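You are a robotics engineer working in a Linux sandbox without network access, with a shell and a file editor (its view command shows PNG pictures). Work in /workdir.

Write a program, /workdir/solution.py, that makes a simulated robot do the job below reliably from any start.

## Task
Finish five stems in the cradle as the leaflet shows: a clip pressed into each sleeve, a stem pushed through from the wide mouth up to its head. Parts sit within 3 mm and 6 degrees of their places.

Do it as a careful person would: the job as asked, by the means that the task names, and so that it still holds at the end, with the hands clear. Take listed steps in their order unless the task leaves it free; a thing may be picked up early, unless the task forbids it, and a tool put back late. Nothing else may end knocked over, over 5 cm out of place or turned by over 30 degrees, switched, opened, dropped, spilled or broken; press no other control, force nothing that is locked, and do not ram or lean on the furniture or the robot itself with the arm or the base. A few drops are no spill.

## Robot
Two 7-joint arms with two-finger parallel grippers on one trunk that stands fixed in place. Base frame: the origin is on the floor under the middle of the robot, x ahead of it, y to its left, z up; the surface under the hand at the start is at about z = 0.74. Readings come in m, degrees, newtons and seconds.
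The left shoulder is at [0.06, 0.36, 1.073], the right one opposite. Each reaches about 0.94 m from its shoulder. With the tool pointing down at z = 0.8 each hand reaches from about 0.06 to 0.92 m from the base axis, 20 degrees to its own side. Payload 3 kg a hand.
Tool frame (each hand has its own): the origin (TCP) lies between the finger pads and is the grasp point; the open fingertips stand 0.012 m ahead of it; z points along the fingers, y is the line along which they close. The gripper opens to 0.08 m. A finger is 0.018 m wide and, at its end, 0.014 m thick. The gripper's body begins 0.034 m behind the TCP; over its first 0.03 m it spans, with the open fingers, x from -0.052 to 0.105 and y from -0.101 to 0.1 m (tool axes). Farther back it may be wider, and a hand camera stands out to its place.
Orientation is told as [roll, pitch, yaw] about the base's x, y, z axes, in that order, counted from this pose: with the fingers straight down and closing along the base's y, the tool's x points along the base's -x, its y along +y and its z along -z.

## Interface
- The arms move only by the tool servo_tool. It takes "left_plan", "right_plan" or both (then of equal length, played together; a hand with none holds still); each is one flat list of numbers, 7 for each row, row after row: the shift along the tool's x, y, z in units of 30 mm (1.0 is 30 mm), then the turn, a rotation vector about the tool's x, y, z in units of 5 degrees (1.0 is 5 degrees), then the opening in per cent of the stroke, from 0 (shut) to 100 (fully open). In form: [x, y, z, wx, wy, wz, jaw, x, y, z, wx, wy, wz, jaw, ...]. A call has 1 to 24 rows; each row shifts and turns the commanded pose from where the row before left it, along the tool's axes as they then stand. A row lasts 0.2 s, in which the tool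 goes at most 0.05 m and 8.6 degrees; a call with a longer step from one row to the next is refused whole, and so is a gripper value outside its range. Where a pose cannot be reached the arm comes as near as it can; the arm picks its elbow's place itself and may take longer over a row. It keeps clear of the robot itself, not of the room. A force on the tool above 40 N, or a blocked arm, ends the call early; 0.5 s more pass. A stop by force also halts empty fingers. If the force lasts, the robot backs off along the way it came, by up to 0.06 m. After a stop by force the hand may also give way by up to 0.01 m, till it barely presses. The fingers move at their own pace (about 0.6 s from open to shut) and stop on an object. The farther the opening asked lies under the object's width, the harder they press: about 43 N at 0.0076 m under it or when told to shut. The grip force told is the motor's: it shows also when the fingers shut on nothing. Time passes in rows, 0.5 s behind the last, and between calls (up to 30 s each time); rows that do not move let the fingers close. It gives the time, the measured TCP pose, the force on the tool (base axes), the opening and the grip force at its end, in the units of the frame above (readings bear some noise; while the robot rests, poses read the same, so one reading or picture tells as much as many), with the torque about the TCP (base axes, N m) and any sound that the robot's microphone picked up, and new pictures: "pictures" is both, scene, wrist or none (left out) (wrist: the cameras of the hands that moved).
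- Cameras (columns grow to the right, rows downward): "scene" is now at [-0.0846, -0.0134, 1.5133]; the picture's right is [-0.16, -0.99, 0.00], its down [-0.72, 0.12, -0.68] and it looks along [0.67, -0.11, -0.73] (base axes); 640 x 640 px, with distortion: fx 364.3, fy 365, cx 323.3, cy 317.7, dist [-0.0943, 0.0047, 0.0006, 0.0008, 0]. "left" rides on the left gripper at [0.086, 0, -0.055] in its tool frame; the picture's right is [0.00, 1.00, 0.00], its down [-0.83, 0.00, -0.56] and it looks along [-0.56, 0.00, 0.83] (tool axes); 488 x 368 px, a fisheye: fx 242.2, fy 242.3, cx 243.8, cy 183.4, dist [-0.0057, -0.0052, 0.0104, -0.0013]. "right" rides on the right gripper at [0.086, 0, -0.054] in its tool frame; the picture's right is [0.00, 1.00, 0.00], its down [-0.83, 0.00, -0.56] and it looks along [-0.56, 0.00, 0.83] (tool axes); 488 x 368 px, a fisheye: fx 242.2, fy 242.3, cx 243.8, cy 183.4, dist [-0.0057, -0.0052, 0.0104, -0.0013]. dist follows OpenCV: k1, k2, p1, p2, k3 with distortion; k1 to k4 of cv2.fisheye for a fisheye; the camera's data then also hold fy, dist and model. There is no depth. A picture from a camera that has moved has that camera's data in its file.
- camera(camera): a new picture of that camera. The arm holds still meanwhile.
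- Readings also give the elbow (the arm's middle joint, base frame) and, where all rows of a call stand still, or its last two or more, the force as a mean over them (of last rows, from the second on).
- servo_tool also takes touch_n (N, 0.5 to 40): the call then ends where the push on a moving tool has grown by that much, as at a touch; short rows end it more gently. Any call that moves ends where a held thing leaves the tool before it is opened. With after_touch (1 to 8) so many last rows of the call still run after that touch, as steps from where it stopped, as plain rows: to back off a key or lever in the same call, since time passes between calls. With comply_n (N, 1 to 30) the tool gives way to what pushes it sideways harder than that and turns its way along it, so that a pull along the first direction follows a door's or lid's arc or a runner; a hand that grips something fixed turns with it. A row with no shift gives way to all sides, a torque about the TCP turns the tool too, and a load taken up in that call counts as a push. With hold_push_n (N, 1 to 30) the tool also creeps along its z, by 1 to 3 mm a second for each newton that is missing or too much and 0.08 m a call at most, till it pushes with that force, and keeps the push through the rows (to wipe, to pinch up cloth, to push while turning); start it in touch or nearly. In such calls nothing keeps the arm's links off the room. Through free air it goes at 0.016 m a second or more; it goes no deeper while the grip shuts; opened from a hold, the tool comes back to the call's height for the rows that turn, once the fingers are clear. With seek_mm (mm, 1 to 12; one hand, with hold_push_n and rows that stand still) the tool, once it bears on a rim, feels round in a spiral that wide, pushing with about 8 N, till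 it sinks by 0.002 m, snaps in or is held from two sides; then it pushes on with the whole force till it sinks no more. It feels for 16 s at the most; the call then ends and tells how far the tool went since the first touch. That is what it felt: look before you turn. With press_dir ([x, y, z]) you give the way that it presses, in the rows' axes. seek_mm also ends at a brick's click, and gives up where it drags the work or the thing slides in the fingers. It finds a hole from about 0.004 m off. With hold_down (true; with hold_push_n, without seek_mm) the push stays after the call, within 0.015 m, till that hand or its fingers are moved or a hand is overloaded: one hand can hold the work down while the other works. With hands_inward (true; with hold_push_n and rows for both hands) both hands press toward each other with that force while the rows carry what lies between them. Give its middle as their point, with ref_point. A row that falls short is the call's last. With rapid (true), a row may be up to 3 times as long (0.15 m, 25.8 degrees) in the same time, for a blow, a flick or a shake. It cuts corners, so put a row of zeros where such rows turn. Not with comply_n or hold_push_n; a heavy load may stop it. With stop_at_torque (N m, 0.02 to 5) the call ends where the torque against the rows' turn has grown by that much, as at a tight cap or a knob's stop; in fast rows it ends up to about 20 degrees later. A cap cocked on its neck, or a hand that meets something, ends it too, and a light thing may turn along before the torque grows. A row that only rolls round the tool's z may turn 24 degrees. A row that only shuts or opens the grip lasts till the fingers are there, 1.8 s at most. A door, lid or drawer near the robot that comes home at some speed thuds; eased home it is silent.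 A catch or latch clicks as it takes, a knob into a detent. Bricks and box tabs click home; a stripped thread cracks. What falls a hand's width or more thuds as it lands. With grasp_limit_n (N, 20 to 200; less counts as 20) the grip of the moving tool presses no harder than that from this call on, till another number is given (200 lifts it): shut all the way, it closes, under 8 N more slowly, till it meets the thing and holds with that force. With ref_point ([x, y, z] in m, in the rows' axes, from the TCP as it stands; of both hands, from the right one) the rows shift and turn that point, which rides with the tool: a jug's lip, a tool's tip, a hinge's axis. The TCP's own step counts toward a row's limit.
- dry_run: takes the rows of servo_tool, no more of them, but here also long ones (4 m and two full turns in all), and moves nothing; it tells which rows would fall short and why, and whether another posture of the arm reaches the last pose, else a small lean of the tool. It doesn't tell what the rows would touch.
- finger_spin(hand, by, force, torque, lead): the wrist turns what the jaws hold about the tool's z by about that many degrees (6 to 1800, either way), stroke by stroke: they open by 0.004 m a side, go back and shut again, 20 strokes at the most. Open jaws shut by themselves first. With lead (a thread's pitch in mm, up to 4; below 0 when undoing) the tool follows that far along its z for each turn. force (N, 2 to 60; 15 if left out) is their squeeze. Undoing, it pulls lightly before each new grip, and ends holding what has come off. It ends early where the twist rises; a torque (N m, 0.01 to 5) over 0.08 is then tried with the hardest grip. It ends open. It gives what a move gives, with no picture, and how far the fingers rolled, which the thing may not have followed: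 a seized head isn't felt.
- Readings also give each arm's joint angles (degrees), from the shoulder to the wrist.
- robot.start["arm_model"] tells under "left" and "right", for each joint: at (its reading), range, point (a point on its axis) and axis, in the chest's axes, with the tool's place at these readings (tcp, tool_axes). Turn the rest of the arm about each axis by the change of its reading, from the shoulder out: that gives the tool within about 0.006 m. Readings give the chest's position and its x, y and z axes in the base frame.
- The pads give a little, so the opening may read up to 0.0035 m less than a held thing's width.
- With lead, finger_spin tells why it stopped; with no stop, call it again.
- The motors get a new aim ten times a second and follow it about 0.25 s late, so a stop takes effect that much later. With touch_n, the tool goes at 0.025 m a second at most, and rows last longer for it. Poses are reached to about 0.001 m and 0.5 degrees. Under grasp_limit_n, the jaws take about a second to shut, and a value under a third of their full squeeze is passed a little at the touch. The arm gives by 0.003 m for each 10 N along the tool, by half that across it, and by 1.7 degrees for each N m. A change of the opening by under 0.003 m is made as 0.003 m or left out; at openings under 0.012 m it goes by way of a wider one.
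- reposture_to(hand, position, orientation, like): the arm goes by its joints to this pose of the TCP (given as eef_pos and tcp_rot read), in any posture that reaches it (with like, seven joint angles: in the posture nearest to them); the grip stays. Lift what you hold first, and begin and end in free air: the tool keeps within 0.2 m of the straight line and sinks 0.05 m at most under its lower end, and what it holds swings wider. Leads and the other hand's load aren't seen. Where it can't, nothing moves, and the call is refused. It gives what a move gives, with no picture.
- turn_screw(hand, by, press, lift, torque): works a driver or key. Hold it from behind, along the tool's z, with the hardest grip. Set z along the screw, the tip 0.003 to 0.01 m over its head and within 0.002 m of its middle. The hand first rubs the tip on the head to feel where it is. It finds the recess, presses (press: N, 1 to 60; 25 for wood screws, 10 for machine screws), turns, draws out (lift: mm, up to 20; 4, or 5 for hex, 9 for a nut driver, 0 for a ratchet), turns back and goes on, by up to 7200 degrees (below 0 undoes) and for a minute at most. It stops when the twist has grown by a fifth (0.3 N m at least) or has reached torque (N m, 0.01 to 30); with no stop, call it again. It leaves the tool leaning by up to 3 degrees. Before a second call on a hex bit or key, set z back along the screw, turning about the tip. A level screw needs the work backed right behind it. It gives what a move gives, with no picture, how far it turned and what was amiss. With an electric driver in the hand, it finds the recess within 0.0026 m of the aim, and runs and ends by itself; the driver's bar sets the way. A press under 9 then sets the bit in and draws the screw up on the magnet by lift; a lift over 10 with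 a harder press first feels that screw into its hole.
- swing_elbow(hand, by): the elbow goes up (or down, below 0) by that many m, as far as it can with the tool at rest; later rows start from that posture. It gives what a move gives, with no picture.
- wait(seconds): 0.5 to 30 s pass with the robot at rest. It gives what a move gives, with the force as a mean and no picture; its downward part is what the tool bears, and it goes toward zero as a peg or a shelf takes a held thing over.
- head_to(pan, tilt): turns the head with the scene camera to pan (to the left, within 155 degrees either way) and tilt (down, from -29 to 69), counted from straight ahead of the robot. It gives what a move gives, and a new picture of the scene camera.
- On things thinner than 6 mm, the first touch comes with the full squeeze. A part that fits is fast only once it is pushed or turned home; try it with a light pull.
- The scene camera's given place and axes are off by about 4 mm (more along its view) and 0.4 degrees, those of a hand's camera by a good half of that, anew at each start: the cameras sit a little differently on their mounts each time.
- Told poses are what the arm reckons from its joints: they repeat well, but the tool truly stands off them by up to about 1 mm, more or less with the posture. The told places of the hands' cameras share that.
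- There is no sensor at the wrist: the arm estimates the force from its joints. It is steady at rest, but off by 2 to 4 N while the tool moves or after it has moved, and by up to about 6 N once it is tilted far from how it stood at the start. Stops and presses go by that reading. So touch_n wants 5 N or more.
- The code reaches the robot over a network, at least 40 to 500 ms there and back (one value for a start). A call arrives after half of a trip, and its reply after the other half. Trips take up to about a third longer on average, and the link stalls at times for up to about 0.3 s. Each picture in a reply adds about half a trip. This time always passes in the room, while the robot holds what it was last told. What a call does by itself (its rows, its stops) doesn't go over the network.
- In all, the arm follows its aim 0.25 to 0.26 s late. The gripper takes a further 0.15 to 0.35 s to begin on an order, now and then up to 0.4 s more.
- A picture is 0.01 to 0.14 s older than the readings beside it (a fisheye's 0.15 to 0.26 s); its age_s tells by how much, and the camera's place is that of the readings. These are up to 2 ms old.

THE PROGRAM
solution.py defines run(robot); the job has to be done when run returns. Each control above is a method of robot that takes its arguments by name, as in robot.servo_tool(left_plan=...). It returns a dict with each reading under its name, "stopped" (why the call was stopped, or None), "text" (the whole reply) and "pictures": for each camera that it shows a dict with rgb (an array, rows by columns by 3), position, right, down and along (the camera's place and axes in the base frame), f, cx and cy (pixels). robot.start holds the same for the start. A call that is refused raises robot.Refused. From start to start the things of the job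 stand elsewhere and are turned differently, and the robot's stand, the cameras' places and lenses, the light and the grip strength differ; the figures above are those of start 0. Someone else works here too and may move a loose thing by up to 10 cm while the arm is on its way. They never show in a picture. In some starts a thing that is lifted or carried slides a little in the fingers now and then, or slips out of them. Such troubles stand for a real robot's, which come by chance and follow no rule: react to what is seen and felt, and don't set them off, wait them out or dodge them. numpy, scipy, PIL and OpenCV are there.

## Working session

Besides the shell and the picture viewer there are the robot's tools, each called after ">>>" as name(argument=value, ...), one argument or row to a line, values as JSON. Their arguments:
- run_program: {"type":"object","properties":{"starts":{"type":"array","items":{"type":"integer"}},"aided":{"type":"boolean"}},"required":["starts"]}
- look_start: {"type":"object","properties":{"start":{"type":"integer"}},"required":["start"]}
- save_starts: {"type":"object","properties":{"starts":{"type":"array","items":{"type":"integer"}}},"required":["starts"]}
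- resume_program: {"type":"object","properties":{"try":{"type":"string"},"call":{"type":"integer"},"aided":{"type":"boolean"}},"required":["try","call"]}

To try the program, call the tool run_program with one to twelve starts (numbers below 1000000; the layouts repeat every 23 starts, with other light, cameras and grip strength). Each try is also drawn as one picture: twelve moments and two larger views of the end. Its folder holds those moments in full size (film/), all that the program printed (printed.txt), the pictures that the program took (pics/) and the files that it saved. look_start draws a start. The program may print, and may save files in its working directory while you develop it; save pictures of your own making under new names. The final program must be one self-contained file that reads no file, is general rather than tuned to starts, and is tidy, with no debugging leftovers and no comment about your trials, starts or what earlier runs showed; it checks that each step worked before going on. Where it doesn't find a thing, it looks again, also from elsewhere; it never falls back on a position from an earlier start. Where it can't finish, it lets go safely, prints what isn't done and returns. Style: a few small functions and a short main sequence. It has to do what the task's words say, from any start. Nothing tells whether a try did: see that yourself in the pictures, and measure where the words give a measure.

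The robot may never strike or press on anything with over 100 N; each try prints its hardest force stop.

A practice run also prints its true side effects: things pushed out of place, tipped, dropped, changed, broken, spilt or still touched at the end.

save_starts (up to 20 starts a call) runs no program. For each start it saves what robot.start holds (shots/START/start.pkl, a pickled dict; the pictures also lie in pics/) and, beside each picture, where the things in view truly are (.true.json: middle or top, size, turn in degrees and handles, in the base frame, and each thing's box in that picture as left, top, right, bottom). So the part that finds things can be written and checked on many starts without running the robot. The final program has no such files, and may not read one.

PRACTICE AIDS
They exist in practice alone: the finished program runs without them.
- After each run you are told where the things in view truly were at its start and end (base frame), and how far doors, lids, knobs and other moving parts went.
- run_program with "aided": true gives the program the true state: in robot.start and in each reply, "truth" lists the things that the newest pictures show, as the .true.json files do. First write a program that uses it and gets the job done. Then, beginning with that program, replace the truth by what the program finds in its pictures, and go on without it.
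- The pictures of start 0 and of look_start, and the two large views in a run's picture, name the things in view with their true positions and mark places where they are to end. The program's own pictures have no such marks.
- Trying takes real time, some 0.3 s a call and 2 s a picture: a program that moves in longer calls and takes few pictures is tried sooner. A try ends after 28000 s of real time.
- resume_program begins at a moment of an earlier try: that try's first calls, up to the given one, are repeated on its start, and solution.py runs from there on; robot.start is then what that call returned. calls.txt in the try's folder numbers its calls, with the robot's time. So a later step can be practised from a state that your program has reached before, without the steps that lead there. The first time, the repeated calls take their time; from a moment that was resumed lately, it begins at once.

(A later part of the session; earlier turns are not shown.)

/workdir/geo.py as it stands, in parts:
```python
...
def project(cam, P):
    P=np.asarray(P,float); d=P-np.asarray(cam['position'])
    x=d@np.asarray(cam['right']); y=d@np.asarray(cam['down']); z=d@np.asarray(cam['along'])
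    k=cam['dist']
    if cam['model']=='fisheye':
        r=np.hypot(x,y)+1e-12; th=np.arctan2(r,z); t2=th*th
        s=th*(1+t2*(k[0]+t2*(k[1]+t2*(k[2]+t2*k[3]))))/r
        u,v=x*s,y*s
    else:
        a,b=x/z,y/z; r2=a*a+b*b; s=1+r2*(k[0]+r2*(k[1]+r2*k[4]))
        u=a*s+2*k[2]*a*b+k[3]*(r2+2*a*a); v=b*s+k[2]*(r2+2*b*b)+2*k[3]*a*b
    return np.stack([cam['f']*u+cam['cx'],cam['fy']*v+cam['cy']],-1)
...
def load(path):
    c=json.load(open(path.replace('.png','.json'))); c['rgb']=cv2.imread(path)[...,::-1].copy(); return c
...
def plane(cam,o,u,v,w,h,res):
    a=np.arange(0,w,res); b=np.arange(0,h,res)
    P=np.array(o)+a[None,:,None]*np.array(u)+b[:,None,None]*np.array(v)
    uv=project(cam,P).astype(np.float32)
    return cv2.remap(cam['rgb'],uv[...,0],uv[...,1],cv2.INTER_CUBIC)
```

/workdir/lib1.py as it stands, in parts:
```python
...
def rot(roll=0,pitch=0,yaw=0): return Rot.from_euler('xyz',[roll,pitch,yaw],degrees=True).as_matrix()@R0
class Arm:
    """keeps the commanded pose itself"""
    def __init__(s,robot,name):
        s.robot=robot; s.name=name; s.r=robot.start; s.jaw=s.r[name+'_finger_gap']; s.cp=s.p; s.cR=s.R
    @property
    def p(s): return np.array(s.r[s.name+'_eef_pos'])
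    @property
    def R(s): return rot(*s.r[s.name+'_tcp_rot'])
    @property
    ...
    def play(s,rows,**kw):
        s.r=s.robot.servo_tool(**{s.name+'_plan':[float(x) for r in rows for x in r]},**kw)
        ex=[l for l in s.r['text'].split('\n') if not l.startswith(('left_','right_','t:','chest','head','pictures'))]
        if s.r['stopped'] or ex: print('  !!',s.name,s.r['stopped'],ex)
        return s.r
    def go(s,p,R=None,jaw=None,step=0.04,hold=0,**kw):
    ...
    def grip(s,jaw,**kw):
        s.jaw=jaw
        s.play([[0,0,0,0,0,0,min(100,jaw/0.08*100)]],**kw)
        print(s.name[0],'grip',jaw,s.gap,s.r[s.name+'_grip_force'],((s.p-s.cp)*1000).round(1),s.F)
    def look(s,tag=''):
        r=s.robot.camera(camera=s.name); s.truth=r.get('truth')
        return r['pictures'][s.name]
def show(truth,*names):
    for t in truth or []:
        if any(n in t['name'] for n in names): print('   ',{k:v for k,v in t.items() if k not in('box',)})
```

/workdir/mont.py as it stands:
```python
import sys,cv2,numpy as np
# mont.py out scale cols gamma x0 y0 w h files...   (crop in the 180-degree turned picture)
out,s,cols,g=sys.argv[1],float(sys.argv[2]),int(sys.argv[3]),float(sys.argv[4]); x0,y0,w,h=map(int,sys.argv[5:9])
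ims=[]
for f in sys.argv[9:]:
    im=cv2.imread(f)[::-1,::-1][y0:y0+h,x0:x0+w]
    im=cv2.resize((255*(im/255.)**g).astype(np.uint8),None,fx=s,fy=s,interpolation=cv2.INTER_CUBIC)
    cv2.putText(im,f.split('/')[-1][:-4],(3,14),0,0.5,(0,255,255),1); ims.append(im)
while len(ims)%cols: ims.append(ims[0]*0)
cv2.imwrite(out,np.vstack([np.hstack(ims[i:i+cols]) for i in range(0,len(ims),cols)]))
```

View /workdir/tmp/a.png

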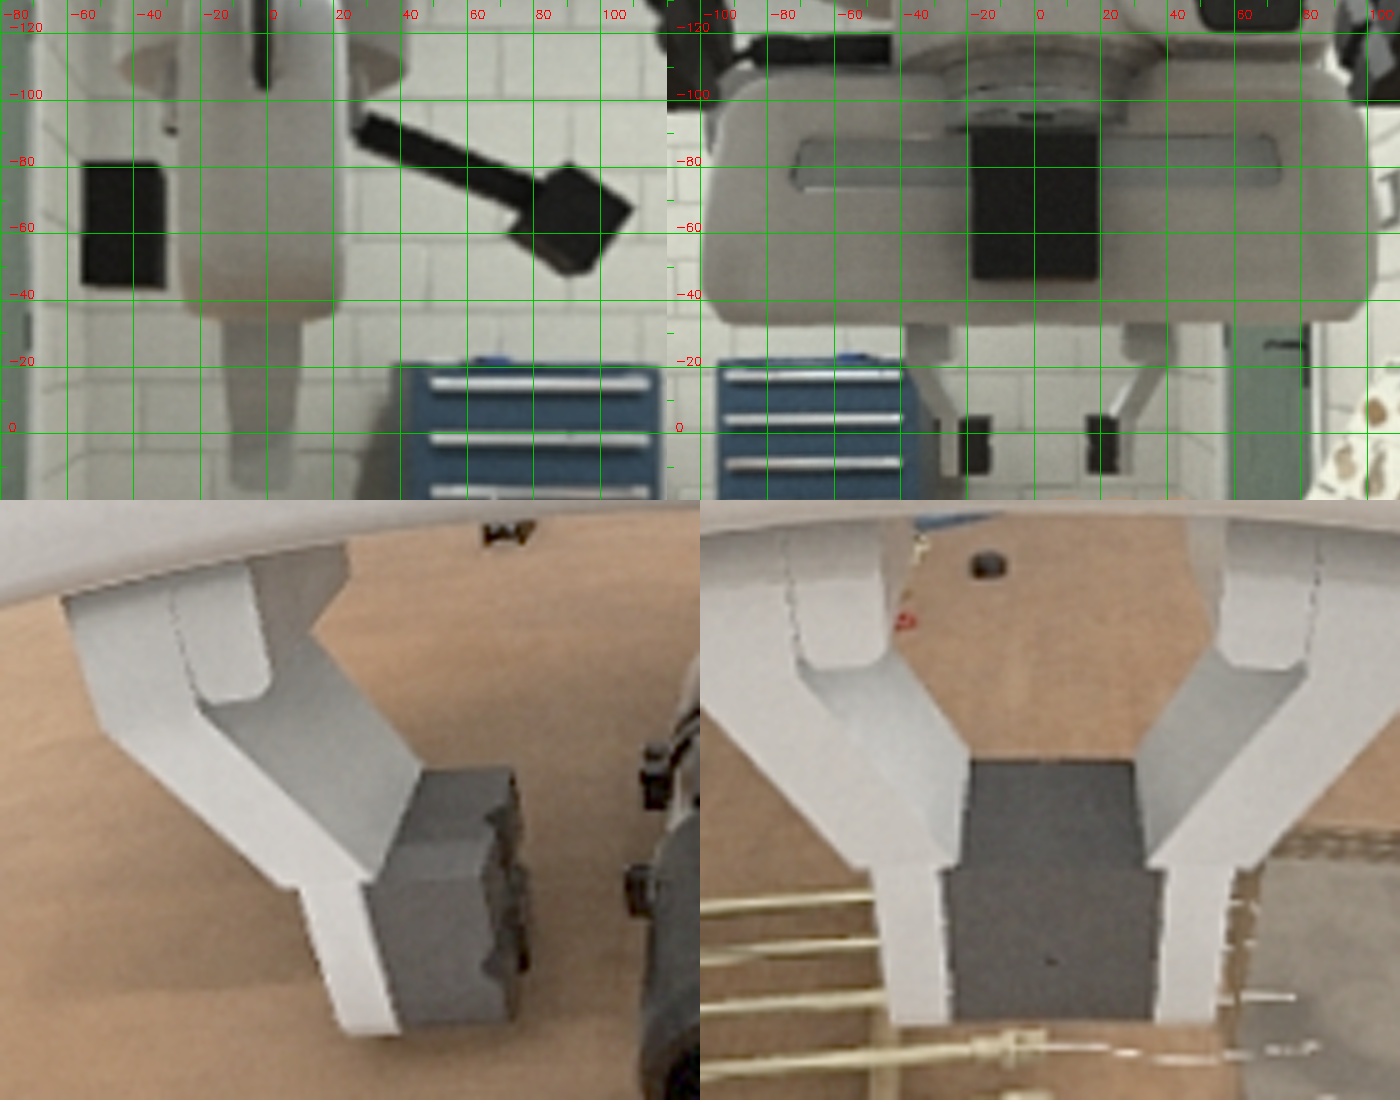

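```bash
cd /workdir; cat >> geo.py <<'EOF'
def grid(im,res,u0,v0,step=0.01,g=0.55,lines=True):
    im=np.ascontiguousarray((255*(im[...,::-1]/255.)**g).astype(np.uint8)); ov=im.copy()
    for k in np.arange(np.ceil(u0/step)*step,u0+im.shape[1]*res,step):
        x=int(round((k-u0)/res)); cv2.line(ov,(x,0),(x,im.shape[0] if lines else 8),(0,255,0),1)
        cv2.putText(im,str(round(k*1000)),(x+2,12),0,0.4,(0,0,255),1)
    for k in np.arange(np.ceil(v0/step)*step,v0+im.shape[0]*res,step):
        y=int(round((k-v0)/res)); cv2.line(ov,(0,y),(im.shape[1] if lines else 8,y),(0,255,0),1)
        cv2.putText(im,str(round(k*1000)),(2,y-2),0,0.4,(0,0,255),1)
    return cv2.addWeighted(im,0.75,ov,0.25,0)
def local(cam,c,yaw,z,hw,hh,res,step=0.005,**k):
    u=np.array([np.cos(np.radians(yaw)),np.sin(np.radians(yaw)),0]); v=np.array([u[1],-u[0],0])
    o=np.array([c[0],c[1],z])-u*hw-v*hh
    return grid(plane(cam,o,u,v,2*hw-1e-9,2*hh-1e-9,res),res,-hw,-hh,step,**k)
EOF
python3 - <<'EOF'
from geo import *
a=load('runs/005_start0/pics/047_left.png'); b=load('runs/004_start0/pics/037_left.png'); c=load('runs/004_start0/pics/041_left.png')
r=0.00012
A=[local(x,(0.587,0.191),5,z,0.04,0.015,r) for x,z in [(a,0.7565),(a,0.742),(c,0.7565),(b,0.748)]]
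d=load('runs/005_start0/pics/036_right.png'); e=load('runs/005_start0/pics/041_right.png'); f=load('runs/004_start0/pics/051_right.png'); g=load('runs/005_start0/pics/055_left.png')
B=[local(d,(0.704-0.08*np.cos(0.052),-0.281-0.08*np.sin(0.052)),3,0.757,0.04,0.015,r),local(f,(0.704+0.08*np.cos(0.052),-0.281+0.08*np.sin(0.052)),3,0.755,0.04,0.015,r)]
B.append(np.hstack([local(x,(0.708,0.245),-179,0.745,0.01,0.015,r/2,0.002) for x in (g,load('runs/004_start0/pics/032_left.png'))]))
A=np.vstack(A); B=np.vstack([x[:,:666] for x in B]); h=min(len(A),len(B))
cv2.imwrite('tmp/a.png',np.hstack([A[:h],B[:h]]))
EOF
```

```text
(no output)
```

View /workdir/tmp/a.png

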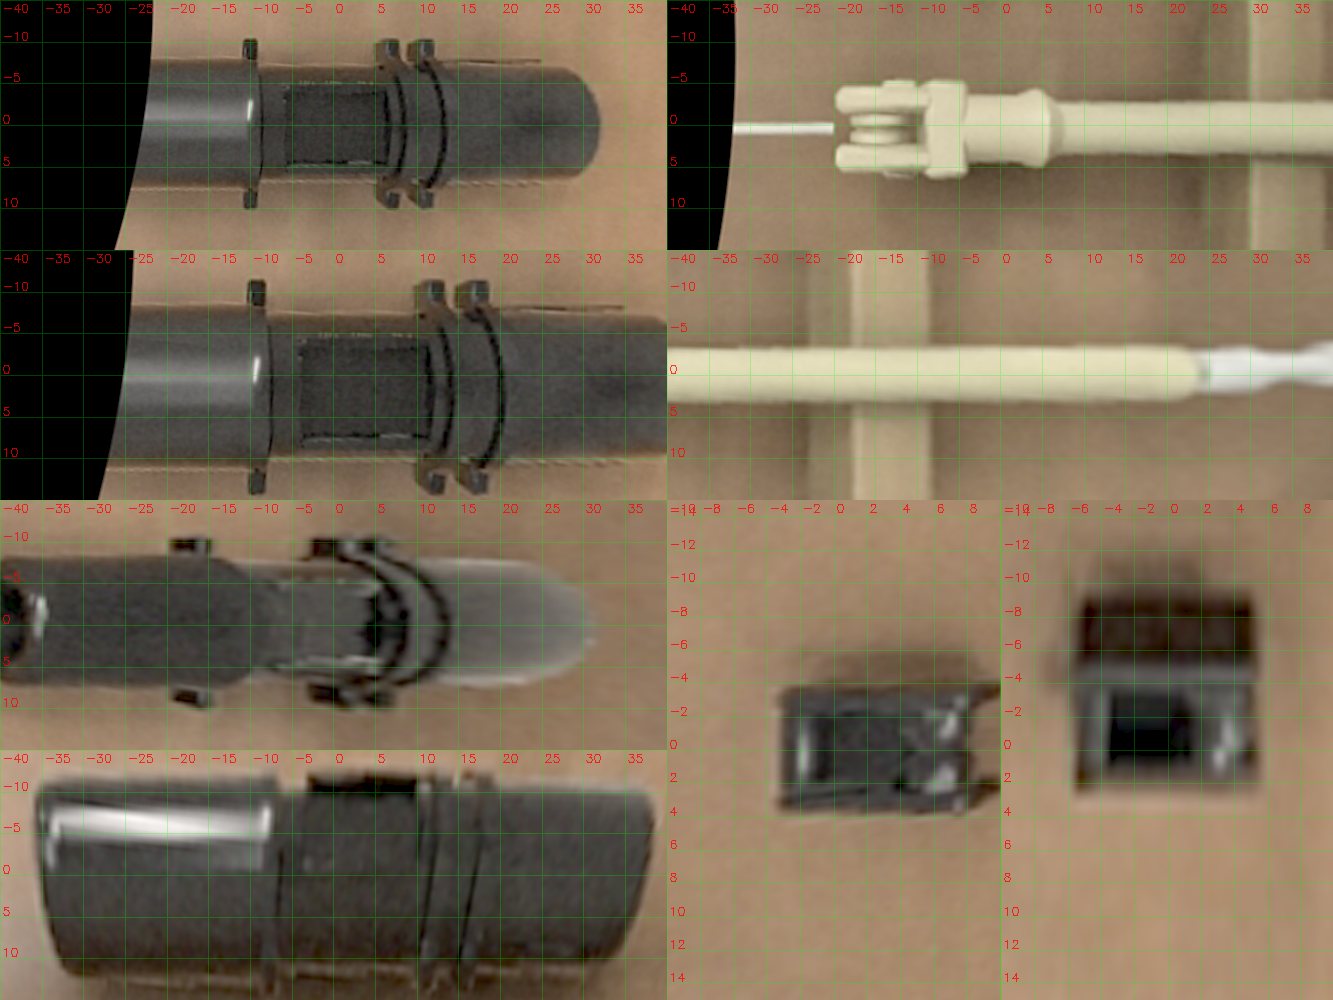

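```bash
cd /workdir; cat > calib_dev.py <<'EOF'
from geo import *
from lib1 import rot
from scipy.optimize import minimize
from scipy.ndimage import map_coordinates
from scipy.spatial.transform import Rotation as Rot
def toolcam(c,p,R):
    d=dict(c); d['position']=R.T@(np.array(c['position'])-p)
    for k in ('right','down','along'): d[k]=R.T@np.array(c[k])
    return d
def edges(g,G,n=12):
    w,t,t2,z0,z1,wb=G; out=[];u=np.linspace(0.12,0.88,n)[:,None]
    for s in (1,-1):
        for a,b,d in [((w,s*(g+t),z0),(w,s*(g+t),z1),(0,s,0)),((-wb,s*(g+t2),z0),(w,s*(g+t2),z0),(0,s,0)),
                      ((-wb,s*(g+.002),z0),(-wb,s*(g+t2),z0),(0,0,-1)),((w,s*(g+.002),z1),(w,s*(g+t),z1),(0,0,1))]:
            a,b=np.array(a),np.array(b); out.append(np.stack([a+(b-a)*u,np.tile((b-a),(n,1)),np.tile(d,(n,1))],1))
    return np.concatenate(out)
def shifted(c,q):
    d=dict(c); Rr=Rot.from_rotvec(np.array(c['along'])*np.radians(q[3]/2)).as_matrix()
    d['position']=c['position']+np.array(q[:3])/1000
    for k in ('right','down','along'): d[k]=Rr@c[k]
    return d
def contrast(c,im,E,d=0.8):
    p=project(c,E[:,0]); t=project(c,E[:,0]+E[:,1]*1e-3)-p; o=project(c,E[:,0]+E[:,2]*1e-4)-p
    n=t[:,::-1]*[1,-1]; n*=(np.sign((n*o).sum(1))/np.linalg.norm(n,axis=1))[:,None]
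    f=lambda q:map_coordinates(im,q[:,::-1].T,order=1,mode='nearest')
    return f(p+n*d)-f(p-n*d)
def prep(c):
    g=np.sqrt(c['rgb'].astype(np.float32).mean(2)/255)
    return [cv2.GaussianBlur(g,(0,0),s) for s in (3,1.5,0.8)]
def fit(c,ims,g,G,q=None):
    E=edges(g,G); lv=zip(ims,(3,1.5,0.9),(1.5,.5,.2))
    if q is None: q=np.zeros(4)
    else: lv=list(lv)[2:]
    for im,d,st in lv:
        r=minimize(lambda q:-np.tanh(contrast(shifted(c,q),im,E,d)/0.25).mean(),q,method='Nelder-Mead',options=dict(initial_simplex=np.vstack([q,q+np.eye(4)*st]),xatol=0.01,fatol=1e-5)); q=r.x
    return q,-r.fun
if __name__=='__main__':
    D=[]
    for s in range(23):
        d=pickle.load(open(f'shots/{s}/start.pkl','rb'))
        for h in ('left','right'):
            c=toolcam(d['pictures'][h],np.array(d[h+'_eef_pos']),rot(*d[h+'_tcp_rot'])); D.append((c,prep(c),d[h+'_finger_gap']/2))
    G=np.array([.0087,.0085,.008,-.005,.012,.0087]); Q=[None]*len(D)
    for it in range(4):
        F=[fit(c,ims,g,G,q) for (c,ims,g),q in zip(D,Q)]; Q=[f[0] for f in F]
        print('mean',np.mean(Q,0).round(2),'std',np.std(Q,0).round(2),'score',np.mean([f[1] for f in F]).round(3),np.min([f[1] for f in F]).round(3))
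        def cost(x):
            G2=G.copy(); G2[[2,3,5]]=x/1000
            return -np.mean([np.tanh(contrast(shifted(c,q),ims[2],edges(g,G2),0.9)/0.25).mean() for (c,ims,g),q in zip(D,Q)])
        x=G[[2,3,5]]*1000
        r=minimize(cost,x,method='Nelder-Mead',options=dict(initial_simplex=np.vstack([x,x+np.eye(3)*.3]),xatol=0.01,fatol=1e-5)); G[[2,3,5]]=r.x/1000; print(G*1000)
    print(np.round(Q,1)[:8])
    T=[]
    for (c,ims,g),q in list(zip(D,Q))[:12:2]:
        im=cv2.resize(c['rgb'][...,::-1],None,fx=5,fy=5,interpolation=cv2.INTER_CUBIC)
        for u in project(shifted(c,q),edges(g,G)[:,0]): cv2.circle(im,tuple(((u+.5)*5).astype(int)),1,(0,255,0),-1)
        T.append(np.hstack([im[1150:1550,600:850],im[1150:1550,1600:1850]])[::-1,::-1])
    cv2.imwrite('tmp/a.png',np.vstack([np.hstack(T[:3]),np.hstack(T[3:])]))
EOF
time python3 calib_dev.py
```

```text
mean [-1.26  0.16  0.87  0.03] std [1.65 1.58 2.33 0.56] score 0.47 0.336
[ 8.7         8.5         7.91564814 -4.93529868 12.          8.89025231]
mean [-1.34  0.15  0.94  0.02] std [1.65 1.58 2.33 0.56] score 0.473 0.338
[ 8.7         8.5         6.65128862 -6.14111476 12.          6.55702805]
mean [-1.37  0.16  0.98  0.03] std [1.65 1.56 2.28 0.54] score 0.476 0.326
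[ 8.7         8.5         6.50131022 -6.24218285 12.          6.2915524 ]
mean [-1.36  0.16  1.02  0.05] std [1.65 1.55 2.26 0.55] score 0.477 0.33
[ 8.7         8.5         6.41850031 -6.27950321 12.          6.14698267]
[[-3.   0.2  1.2  0.1]
 [ 0.9 -0.1 -1.   0.5]
 [-2.   1.7  8.  -0. ]
 [-0.  -0.3  2.2  0.3]
 [-1.6 -0.6  0.4 -0.2]
 [-4.3 -3.6  1.7  0.3]
 [-0.2  0.9 -0.8 -0.2]
 [ 0.8 -2.  -0.4  0.1]]
real	0m6.151s
user	0m6.021s
sys	0m0.268s
```

View /workdir/tmp/a.png

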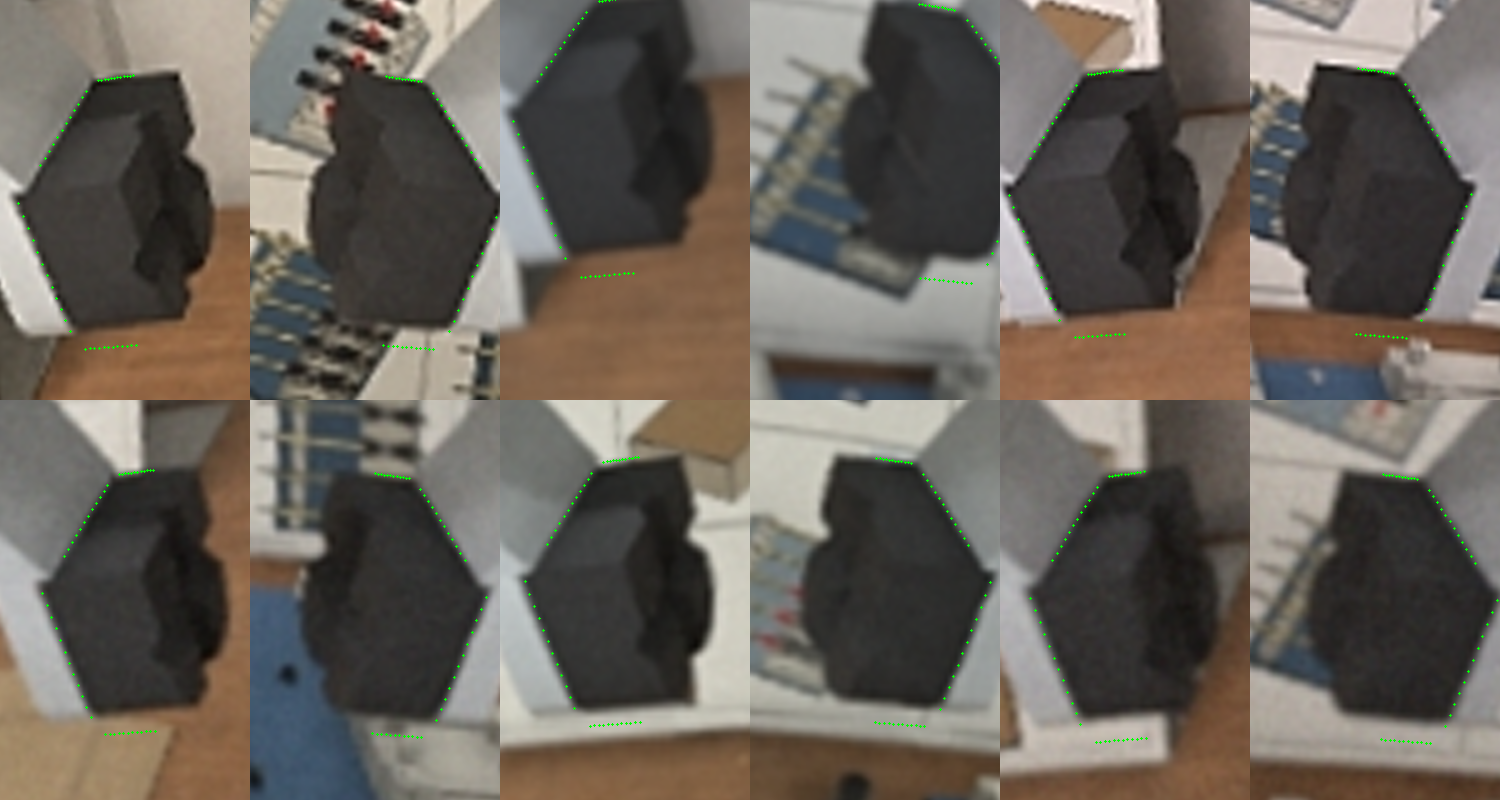

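```bash
cd /workdir; cat > calib_dev2.py <<'EOF'
from calib_dev import *
from scipy.optimize import least_squares
d=pickle.load(open('shots/0/start.pkl','rb'))
c0=toolcam(d['pictures']['left'],np.array(d['left_eef_pos']),rot(*d['left_tcp_rot']))
D=[]
for f,g in [('runs/005_start0/pics/047_left.png',.04),('runs/005_start0/pics/055_left.png',.04),('runs/005_start0/pics/059_left.png',.02),('runs/006_start0/pics/050_left.png',0)]:
    c=dict(c0); c['rgb']=load(f)['rgb']; D.append((c,prep(c),g))
def un(x): return x[:4],np.array([8.7,x[4],x[5],x[6],12,x[7]])/1000
def cost(x,l,dd):
    q,G=un(x); return -np.mean([np.tanh(contrast(shifted(c,q),ims[l],edges(g,G),dd)/0.25).mean() for c,ims,g in D])
best=None
for x in ([-2,0,0,0,8.5,8,-5,8.7],[0,0,-1,0,8,8,-4,8.7],[-1,0,-2,0,8,8,-4,8.]):
    x=np.array(x,float)
    for l,dd,st in [(0,3,1),(1,1.5,.5),(2,.9,.3),(2,.9,.2)]:
        r=minimize(cost,x,args=(l,dd),method='Nelder-Mead',options=dict(initial_simplex=np.vstack([x,x+np.eye(8)*st]),xatol=0.005,fatol=1e-6,maxfev=4000)); x=r.x
    print(x.round(2),r.fun)
q,G=un(x); T=[]
for c,ims,g in D[1:]:
    im=cv2.resize((255*(c['rgb'][...,::-1]/255.)**.6).astype(np.uint8),None,fx=5,fy=5,interpolation=cv2.INTER_CUBIC)
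    for u in project(shifted(c,q),edges(g,G)[:,0]): cv2.circle(im,tuple(((u+.5)*5).astype(int)),1,(0,255,0),-1)
    T.append(im[1180:1520,600:1850][::-1,::-1])
cv2.imwrite('tmp/a.png',np.vstack(T))
EOF
time python3 calib_dev2.py
```

```text
[-4.11  0.24  4.58  0.23  8.08  6.75 -2.85  7.2 ] -0.4029780924320221
[-4.12  0.23  4.59  0.23  8.07  6.75 -2.84  7.21] -0.4029794931411743
[-3.82  0.26  2.    0.34  8.18  6.72 -5.48  6.86] -0.38139617443084717
real	0m6.354s
user	0m6.476s
sys	0m0.076s
```

View /workdir/tmp/a.png

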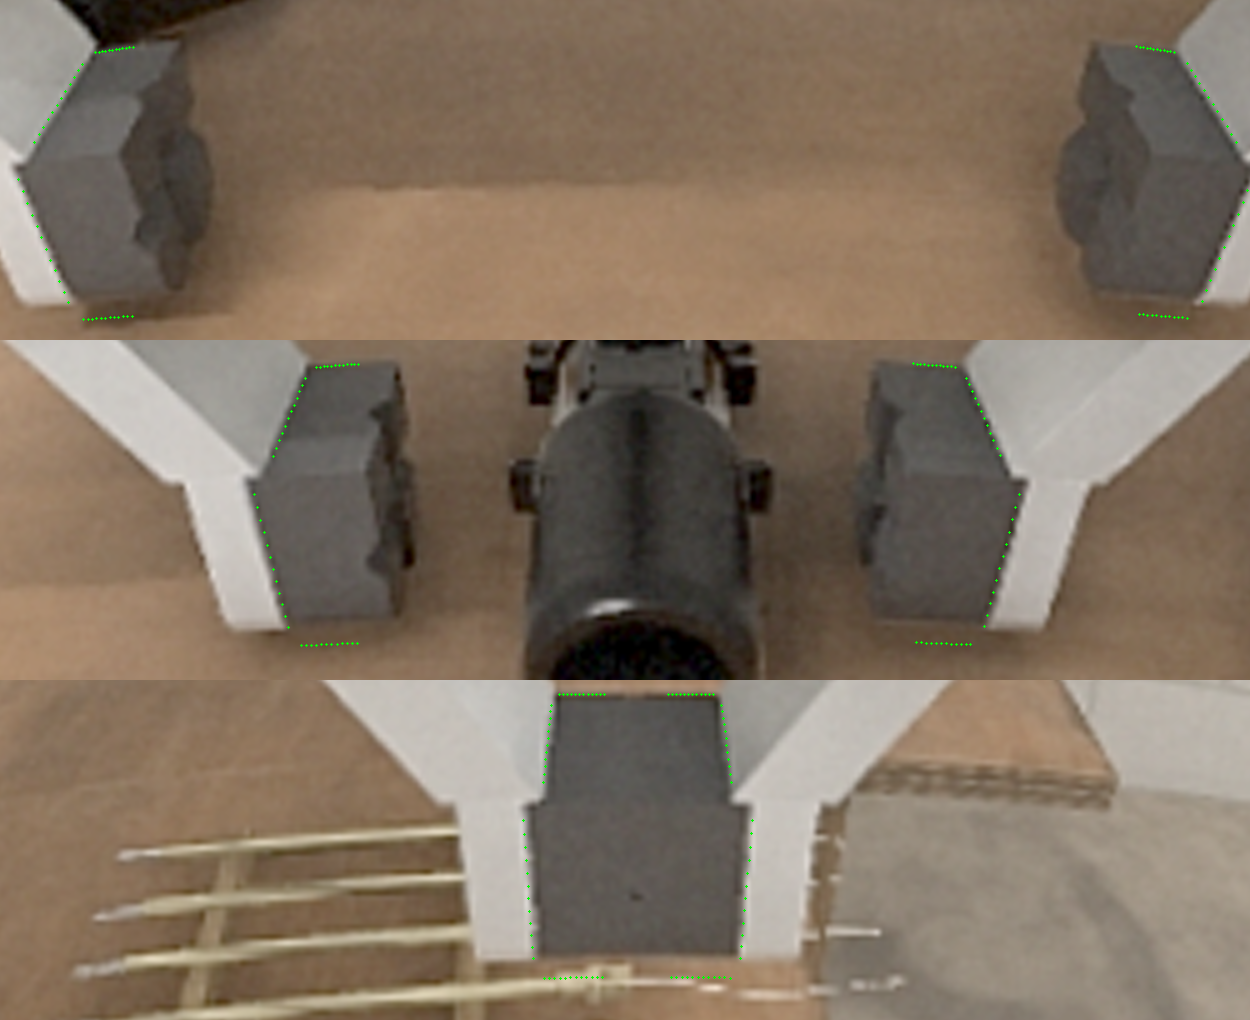

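```bash
cd /workdir; cat > calib_dev3.py <<'EOF'
from calib_dev import *
from scipy.optimize import least_squares
d=pickle.load(open('shots/0/start.pkl','rb'))
c0=toolcam(d['pictures']['left'],np.array(d['left_eef_pos']),rot(*d['left_tcp_rot']))
f=lambda x,y:np.array([(1850-x)/5-.5,(1520-y)/5-.5])
obs={'top back':[(.04,(95,52),(1178,53)),(.02,(308,26),(964,27)),(0,(555,15),(720,15))],
'top front':[(.02,(250,141),(1025,141)),(0,(527,125),(750,125))],
'bottom front':[(.04,(72,297),(1200,297)),(.02,(287,280),(986,280)),(0,(537,277),(740,277))],
'backing bottom outer':[(.04,(22,304),None),(.02,(225,291),(1046,290)),(0,(478,281),(800,281))]}
for k,o in obs.items():
    def res(x):
        r=[]
        for g,a,b in o:
            for s,u in ((1,a),(-1,b)):
                if u: r+=list(project(c0,np.array([x[0],s*(g*1000+x[1])+x[3],x[2]])/1000)-f(*u))
        return r
    r=least_squares(res,[0,8,0,0]); print(k,r.x.round(2),np.round(r.fun,1))
EOF
python3 calib_dev3.py
```

```text
top back [-3.46  6.75 -7.32 -0.2 ] [ 0.5  0.2 -0.2 -0.1 -0.7 -0.1  0.4 -0.2  0.3  0.2 -0.2  0.1]
top front [14.06  7.73 -7.69 -0.19] [ 0.   0.3 -0.  -0.1  0.  -0.1  0.  -0.2]
bottom front [12.19  8.11  7.71 -0.24] [ 0.3  0.1 -0.3 -0.3 -0.6 -0.4  0.4 -0.6  0.4  0.6 -0.1  0.5]
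backing bottom outer [13.68 12.71  6.95 -0.31] [ 1.  -0.4 -1.3  0.3  0.4 -0.2  0.4  0.2 -0.4  0.1]
```

```bash
cd /workdir; python3 - <<'EOF'
s=open('calib_dev.py').read()
a=s.index('def edges'); b=s.index('def shifted')
s=s[:a]+'''def edges(g,G,n=12):
    z0,t1,t2,t3,t4,xb,zb,w=np.array(G)/1000; out=[];u=np.linspace(0.12,0.88,n)[:,None]
    for s in (1,-1):
        for a,b,d in [((w,s*(g+t1),z0),(xb,s*(g+t2),z0+zb),(0,s,0)),((-w,s*(g+t3),z0),(w,s*(g+t4),z0),(0,s,0)),
                      ((-w,s*(g+.001),z0),(-w,s*(g+t3),z0),(0,0,-1)),((xb,s*(g+.002),z0+zb),(xb,s*(g+t2),z0+zb),(0,0,1))]:
            a,b=np.array(a),np.array(b); out.append(np.stack([a+(b-a)*u,np.tile((b-a),(n,1)),np.tile(d,(n,1))],1))
    return np.concatenate(out)
'''+s[b:s.index("if __name__")]
open('calib_dev.py','w').write(s)
EOF
cat > calib_dev2.py <<'EOF'
from calib_dev import *
d=pickle.load(open('shots/0/start.pkl','rb'))
c0=toolcam(d['pictures']['left'],np.array(d['left_eef_pos']),rot(*d['left_tcp_rot']))
D=[]
for f,g in [('runs/005_start0/pics/047_left.png',.04),('runs/005_start0/pics/055_left.png',.04),('runs/005_start0/pics/059_left.png',.02),('runs/006_start0/pics/050_left.png',0)]:
    c=dict(c0); c['rgb']=load(f)['rgb']; D.append((c,prep(c),g))
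def un(x): return x[:4],np.r_[-5,x[4:]]
def cost(x,l,dd):
    q,G=un(x); return -np.mean([np.tanh(contrast(shifted(c,q),ims[l],edges(g,G),dd)/0.25).mean() for c,ims,g in D])
x=np.array([-5.3,.2,2.4,0,7.9,8.1,6.75,6.75,7.3,15,8.76])
for l,dd,st in [(2,.9,.3),(2,.9,.2),(2,.9,.2)]:
    r=minimize(cost,x,args=(l,dd),method='Nelder-Mead',options=dict(initial_simplex=np.vstack([x,x+np.eye(len(x))*st]),xatol=0.005,fatol=1e-6,maxfev=4000)); x=r.x
    print(x.round(2),r.fun)
q,G=un(x)
for c,ims,g in D: print(g,fit(c,ims,g,G))
D=[]
for s in range(23):
    d=pickle.load(open(f'shots/{s}/start.pkl','rb'))
    for h in ('left','right'):
        c=toolcam(d['pictures'][h],np.array(d[h+'_eef_pos']),rot(*d[h+'_tcp_rot'])); D.append((c,prep(c),d[h+'_finger_gap']/2))
F=[fit(c,ims,g,G) for c,ims,g in D]; Q=np.array([f[0] for f in F]); print(np.c_[Q,[f[1] for f in F]].round(2).reshape(-1,10))
print(Q.mean(0),np.median(Q,0),Q.std(0)); print(Q[::2].mean(0),Q[1::2].mean(0))
EOF
python3 calib_dev2.py
```

```text
[-4.83  0.24  2.43  0.25  8.09  8.09  6.85  6.64  7.86 14.96  8.01] -0.4010090231895447
[-4.8   0.25  2.4   0.28  8.1   8.08  6.86  6.65  7.91 14.93  8.04] -0.4010334610939026
[-4.8   0.24  2.4   0.27  8.1   8.08  6.86  6.65  7.92 14.92  8.04] -0.4010361433029175
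0.04 (array([-4.89634113,  4.17916889,  5.31143284,  7.97847254]), np.float64(0.33512935042381287))
0.04 (array([-4.56343371,  2.10329676,  0.71070654,  3.94974568]), np.float64(0.3277144134044647))
0.02 (array([-5.76173005,  0.28082969,  3.06806947,  0.50978838]), np.float64(0.4476540982723236))
0 (array([-4.85381701,  0.35595787,  2.5137218 ,  0.57537063]), np.float64(0.5816286206245422))
[[-4.61  0.24  2.23  0.2   0.69 -0.73 -0.05 -0.07  0.67  0.6 ]
 [-3.5   1.78  8.98  0.06  0.57 -1.45 -0.24  3.16  0.37  0.61]
 [-3.08 -0.65  1.33 -0.17  0.67 -5.87 -3.52  2.62  0.36  0.6 ]
 [-1.87  0.84  0.12 -0.46  0.63 -0.78 -1.93  0.56  0.32  0.63]
 [-2.03 -0.02  2.22  0.39  0.7  -2.2   1.94 -0.84  0.43  0.59]
 [-3.02  0.64  1.65 -0.24  0.66  0.8  -0.39 -1.11 -0.17  0.62]
 [-4.7  -1.77 -0.29 -0.97  0.46 -3.05 -1.79  2.1  -0.23  0.66]
 [-2.05 -0.76  0.63  0.01  0.61 -0.94  1.28  1.97 -0.59  0.54]
 [-4.68  0.98  3.87 -0.58  0.61 -4.13  0.62  0.03 -0.2   0.55]
 [-4.56 -0.47  4.67 -0.4   0.55 -3.55 -1.27  8.1  -0.17  0.66]
 [-3.9   0.29  0.54 -0.24  0.6  -2.62 -0.82  2.58 -0.51  0.56]
 [-2.49  0.93  2.2  -0.41  0.53 -3.03 -1.4   2.57 -0.11  0.5 ]
 [-2.76 -2.65  1.54 -0.1   0.6  -5.4  -1.27  5.97 -0.49  0.54]
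 [-2.73 -2.1   4.88 -0.36  0.5  -1.46 -1.2   1.77 -0.26  0.66]
 [-3.69  2.    3.45  0.23  0.64 -3.53  2.35  2.41  0.39  0.63]
 [-3.1   0.48  1.24  0.13  0.62  0.86  0.54 -0.37 -0.11  0.61]
 [-4.14  1.41 -3.26  0.11  0.56 -4.46  0.02  2.    0.38  0.68]
 [-3.62  1.1   1.83  0.5   0.58 -4.59 -0.46  3.08  0.52  0.63]
 [-3.66  0.24  2.1  -0.04  0.56 -0.91  1.6   0.62 -0.01  0.62]
 [-3.84  1.68  0.96 -0.59  0.59 -5.61 -1.42  2.44  0.51  0.63]
 [-2.1   0.17 -2.25  0.07  0.68 -1.62  0.97 -0.7   0.4   0.63]
 [-3.58  4.05  2.06 -0.12  0.53 -6.42 -1.07  5.9   0.5   0.66]
 [-1.42  0.03  3.14  0.33  0.75 -4.58  0.56  3.8  -0.08  0.63]]
[-3.05167633  0.03252499  2.0097119  -0.01531385] [-3.088632    0.10335556  2.03137963 -0.06042552] [1.60883788 1.4323391  2.33302268 0.37457684]
[-3.26590533  0.36716578  1.90612566 -0.11537206] [-2.83744734 -0.3021158   2.11329814  0.08474437]
```

```bash
cd /workdir; sed -i "s/if not l.startswith(('left_','right_','t:'/if not l.startswith(('left joints','right joints','left_','right_','t:'/" lib1.py
cat lib1.py > solution.py; cat >> solution.py <<'EOF'
def run(robot):
    L=Arm(robot,'left'); Rr=Arm(robot,'right')
    Rr.go([0.55,-0.42,1.0])
    L.go([0.587,0.191,0.82],rot(0,0,-85),jaw=0.08)
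    L.go([0.587,0.191,0.757])
    L.grip(0.0); L.look()
    L.go([0.587,0.191,0.83])
    L.go([0.6803,-0.067,0.83],rot(0,0,0))
    L.go([0.6803,-0.067,0.795]); L.look()
    L.go([0.6803,-0.067,0.775],touch_n=6); L.look(); show(L.truth,'sleeve')
    L.grip(0.08); L.go(L.cp+[0,0,0.03]); L.look(); show(L.truth,'sleeve')
    L.go([0.68,-0.067,0.84]); L.go([0.708,0.245,0.84],rot(0,0,91),jaw=0.024)
    L.go([0.708,0.245,0.76]); L.go([0.708,0.245,0.745],touch_n=6); L.go(L.cp+[0,0,0.002]); L.look()
    L.grip(0.0,grasp_limit_n=20); L.look()
    L.go([0.708,0.245,0.84]); L.look(); show(L.truth,'clip')
    L.go([0.6803,-0.065,0.84],rot(0,0,0))
    L.go([0.6803,-0.065,0.80]); L.look(); show(L.truth,'clip','sleeve')
    Rr.go([0.68,-0.25,0.86],rot(0,0,90)); Rr.go([0.68,-0.2,0.80]); Rr.look()
EOF
```

```text
(no output)
```

>>> run_program(
  starts=[0],
  aided=true,
)

```text
start 0: the program ran to its end; ended at 51 s after 30 calls; force stops 0; side effects: th sleeve1 is still touched; th clip1 is still touched; picture: runs/007_start0/film.png
truly, at the start (base frame, m): bare sleeve middle [0.587, 0.191, 0.748], turned 5.0 degrees; bare stem middle [0.7, -0.21, 0.755], turned 6.0 degrees; bare sleeve middle [0.587, 0.114, 0.748], turned 165.0 degrees; bare stem middle [0.702, -0.245, 0.755], turned 4.0 degrees; bare sleeve middle [0.849, 0.142, 0.748], turned -135.0 degrees; bare stem middle [0.704, -0.281, 0.755], turned 3.0 degrees; bare sleeve middle [0.725, 0.118, 0.748], turned -28.0 degrees; bare stem middle [0.706, -0.317, 0.755], turned 2.0 degrees; bare sleeve middle [0.795, 0.307, 0.748], turned 124.0 degrees; bare stem middle [0.708, -0.353, 0.755], turned 0.0 degrees; roller clip middle [0.708, 0.245, 0.742], turned -179.0 degrees; tied white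 cord middle [0.538, -0.235, 0.741]; tied white cord middle [0.539, -0.266, 0.741]; tied white cord middle [0.54, -0.301, 0.74]; tied white cord middle [0.541, -0.336, 0.74]; tied white cord middle [0.543, -0.368, 0.739]
truly, at the end (base frame, m): bare sleeve middle [0.681, -0.066, 0.776], turned 90.0 degrees; bare stem middle [0.7, -0.21, 0.755], turned 6.0 degrees; bare sleeve middle [0.587, 0.114, 0.748], turned 165.0 degrees; bare stem middle [0.702, -0.245, 0.755], turned 4.0 degrees; bare sleeve middle [0.849, 0.142, 0.748], turned -135.0 degrees; bare stem middle [0.704, -0.281, 0.755], turned 3.0 degrees; bare sleeve middle [0.725, 0.118, 0.748], turned -28.0 degrees; bare stem middle [0.706, -0.317, 0.755], turned 2.0 degrees; bare sleeve middle [0.795, 0.307, 0.748], turned 124.0 degrees; bare stem middle [0.708, -0.353, 0.755], turned 0.0 degrees; roller clip middle [0.681, -0.062, 0.786], turned 90.0 degrees; roller clip middle [0.652, -0.14, 0.742], turned -170.0 degrees; roller clip middle [0.743, -0.121, 0.742], turned -71.0 degrees; roller clip middle [0.644, -0.055, 0.742], turned 171.0 degrees; stem rest middle [0.717, -0.28, 0.746], turned -87.0 degrees; clip bar middle [0.597, -0.017, 0.746], turned -90.0 degrees
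truly, parts that move: flat brown box lid flap turns from 90 (shut) to 0 (open) degrees: 0 at the start, 0 to 0 on the way, 0 at the end; flat brown box lid turns from 90 (shut) to 0 (open) degrees: 0 at the start, 0 to 0 on the way, 0 at the end; flat brown box right lid wing turns from 90 (shut) to 0 (open) degrees: 0 at the start, 0 to 0 on the way, 0 at the end; white tip turns from 0 (shut) to 90 (open) degrees: 4 at the start, 4 to 4 on the way, 4 at the end
1. ] gap 0.0245 q [ 27  48 -18  99  23  36  87] t 32.4
l grip 0.0 0.0105 20.0 [-0.6 -0.3 -0.4] [ 0.2 -0.4  1. ]
l go [708. 245. 840.] err [-0.8 -0.7 -0.1] [ 0.  -0.1  0. ] F [ 0.8 -0.9  0.3] gap 0.0105 q [ 29  38 -21 102  19  43  89] t 38.2
    {'name': 'roller clip', 'centre': [0.707, 0.244, 0.829], 'size': [0.012, 0.008, 0.005], 'yaw': -179.0, 'tilt': 0, 'foot_top_z': [0.826, 0.831]}
    {'name': 'roller clip', 'centre': [0.805, 0.09, 0.742], 'size': [0.012, 0.008, 0.005], 'yaw': -5.0, 'tilt': 0, 'foot_top_z': [0.74, 0.745]}
l go [680.3 -65.  840. ] err [ 0.  -0.9 -1.1] [ 0.5  0.1 -0. ] F [1.1 0.  1.2] gap 0.0105 q [35 53 -1 71  0 56 34] t 42.5
l go [680.3 -65.  800. ] err [ 0.1 -0.6 -1.2] [0.3 0.1 0.2] F [-0.7  0.9  0.8] gap 0.0105 q [35 57 -1 70  0 53 34] t 43.8
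    {'name': 'bare sleeve', 'centre': [0.68, -0.067, 0.776], 'size': [0.068, 0.023, 0.017], 'yaw': 90.0, 'tilt': 0, 'foot_top_z': [0.767, 0.784]}
    {'name': 'bare sleeve', 'centre': [0.587, 0.114, 0.748], 'size': [0.068, 0.023, 0.017], 'yaw': 165.0, 'tilt': 0, 'foot_top_z': [0.74, 0.757]}
    {'name': 'bare sleeve', 'centre': [0.849, 0.142, 0.748], 'size': [0.068, 0.023, 0.017], 'yaw': -135.0, 'tilt': 0, 'foot_top_z': [0.74, 0.757]}
    {'name': 'bare sleeve', 'centre': [0.725, 0.118, 0.748], 'size': [0.068, 0.023, 0.017], 'yaw': -28.0, 'tilt': 0, 'foot_top_z': [0.74, 0.757]}
    {'name': 'bare sleeve', 'centre': [0.795, 0.307, 0.748], 'size': [0.068, 0.023, 0.017], 'yaw': 124.0, 'tilt': 0, 'foot_top_z': [0.74, 0.757]}
    {'name': 'roller clip', 'centre': [0.68, -0.066, 0.788], 'size': [0.012, 0.008, 0.005], 'yaw': 90.0, 'tilt': 0, 'foot_top_z': [0.785, 0.79]}
    {'name': 'roller clip', 'centre': [0.652, -0.14, 0.742], 'size': [0.012, 0.008, 0.005], 'yaw': -170.0, 'tilt': 0, 'foot_top_z': [0.74, 0.745]}
    {'name': 'roller clip', 'centre': [0.743, -0.121, 0.742], 'size': [0.012, 0.008, 0.005], 'yaw': -71.0, 'tilt': 0, 'foot_top_z': [0.74, 0.745]}
    {'name': 'roller clip', 'centre': [0.644, -0.055, 0.742], 'size': [0.012, 0.008, 0.005], 'yaw': 171.0, 'tilt': 0, 'foot_top_z': [0.74, 0.745]}
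    {'name': 'clip bar', 'centre': [0.597, -0.017, 0.746], 'size': [0.18, 0.036, 0.012], 'yaw': -90.0, 'tilt': 0, 'foot_top_z': [0.74, 0.752]}
r go [ 680. -250.  860.] err [-0.3  0.7  0.3] [0.1 0.  0.3] F [-0.5  0.4 -1.4] gap 0.08 q [  2  30   8 110  -6  41 -76] t 48.0
r go [ 680. -200.  800.] err [  4.2 -11.3   5.5] [ 3.2 -0.5 -0.5] F [ -0.8 -24.7   9.8] gap 0.08 q [-25  48  41 104 -40  42 -53] t 50.4
```

```bash
cd /workdir; grep -v "^    {" runs/007_start0/printed.txt | cut -c1-180 | head -18; grep "sleeve" runs/007_start0/printed.txt | grep "0.06[5-8], 0.7[6-9]" | cut -c1-200;  P=runs/007_start0/pics; ls $P/*.png | tr '\n' ' '; python3 mont.py tmp/a.png 2.3 2 0.6 84 20 320 180 $(ls $P/*_left.png | tail -n +2 | sed -n '1,4p;6,8p') $(ls $P/*_right.png | tail -1)
```

```text
r go [ 550. -420. 1000.] err [-0.4 -0.4  0.4] [0.1 0.  0.1] F [ 0.3 -1.9  0.4] gap 0.08 q [ -1  -4  -6 135   0  49  -7] t 1.8
l go [587. 191. 820.] err [ 0.6 -0.4  0.2] [ 0.  -0.1 -0.1] F [-0.1 -0.4  0.9] gap 0.08 q [  6  26  11 126 -10  29 -60] t 5.2
l go [587. 191. 757.] err [ 0.2 -0.4  0.4] [ 0.   0.  -0.1] F [-0.6 -1.5  1.5] gap 0.08 q [  8  34   8 124 -13  23 -58] t 6.8
l grip 0.0 0.0676 43.1 [0.3 0.1 0.2] [-0.7 -1.2  1.5]
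l go [587. 191. 830.] err [ 0.5 -0.3 -0.1] [0. 0. 0.] F [ 0.5 -0.6  0.3] gap 0.0676 q [  5  24  12 126 -10  30 -60] t 11.3
l go [680.3 -67.  830. ] err [ 0.3 -0.4  0. ] [ 0.2  0.1 -0.2] F [0.6 0.2 0.8] gap 0.0676 q [36 54 -2 71  2 55 33] t 14.5
l go [680.3 -67.  795. ] err [-0.4 -0.6 -0.1] [ 0.1  0.1 -0.3] F [ 1.8 -0.3  0.2] gap 0.0676 q [36 58 -2 70  2 52 33] t 15.9
  !! left stopped in row 1 (left hand): the force on the tool changed by as much as was asked; the commanded pose now lies on the row's line, as far along as the tool got ["stopped
l go [680.3 -67.  775. ] err [ 0.  -0.4 10.6] [ 0.1  0.1 -0.3] F [ 0.7 -0.8  2.4] gap 0.0676 q [36 59 -2 69  2 52 33] t 18.4
l grip 0.08 0.0797 0.1 [-0.1 -0.2  0.3] [ 0.7 -1.   2.4]
l go [680.3 -67.4 815.6] err [0.1 0.3 0.2] [0. 0. 0.] F [ 1.  -0.2  0.3] gap 0.0797 q [36 56 -2 71  2 54 33] t 22.1
l go [680. -67. 840.] err [-0.2  0.3  0. ] [0. 0. 0.] F [ 0.7 -0.1  0.1] gap 0.0797 q [36 53 -2 72  2 56 33] t 24.2
l go [708. 245. 840.] err [-1.8  0.5  0.6] [-0.3 -0.1  0.3] F [-0.2 -0.8  2.1] gap 0.0245 q [ 29  38 -21 102  20  43  89] t 27.8
l go [708. 245. 760.] err [-0.8  0.5  1.5] [-0.2 -0.2  0.2] F [ 0.  -1.1  3.5] gap 0.0245 q [ 27  47 -18  99  23  37  87] t 29.3
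  !! left stopped in row 1 (left hand): the force on the tool changed by as much as was asked; the commanded pose now lies on the row's line, as far along as the tool got ["stopped
l go [708. 245. 745.] err [-0.8  0.8  7.3] [-0.2 -0.1  0.1] F [ 0.2 -0.5  1.5] gap 0.0245 q [ 27  48 -18  99  23  36  87] t 31.1
l go [707.2 245.8 754.3] err [-0.5 -0.3 -0.3] [ 0.  -0.1  0. ] F [ 0.1 -0.4  1. ] gap 0.0245 q [ 27  48 -18  99  23  36  87] t 32.4
l grip 0.0 0.0105 20.0 [-0.6 -0.3 -0.4] [ 0.2 -0.4  1. ]
    {'name': 'bare sleeve', 'centre': [0.68, -0.067, 0.777], 'size': [0.068, 0.023, 0.017], 'yaw': 90.0, 'tilt': 0, 'foot_top_z': [0.768, 0.785]}
    {'name': 'bare sleeve', 'centre': [0.68, -0.067, 0.776], 'size': [0.068, 0.023, 0.017], 'yaw': 90.0, 'tilt': 0, 'foot_top_z': [0.767, 0.784]}
    {'name': 'bare sleeve', 'centre': [0.68, -0.067, 0.776], 'size': [0.068, 0.023, 0.017], 'yaw': 90.0, 'tilt': 0, 'foot_top_z': [0.767, 0.784]}
runs/007_start0/pics/000_left.png runs/007_start0/pics/000_right.png runs/007_start0/pics/000_scene.png runs/007_start0/pics/006_left.png runs/007_start0/pics/011_left.png runs/007_start0/pics/014_left.png runs/007_start0/pics/018_left.png runs/007_start0/pics/025_left.png runs/007_start0/pics/028_left.png runs/007_start0/pics/031_left.png runs/007_start0/pics/035_left.png runs/007_start0/pics/039_right.png 
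```

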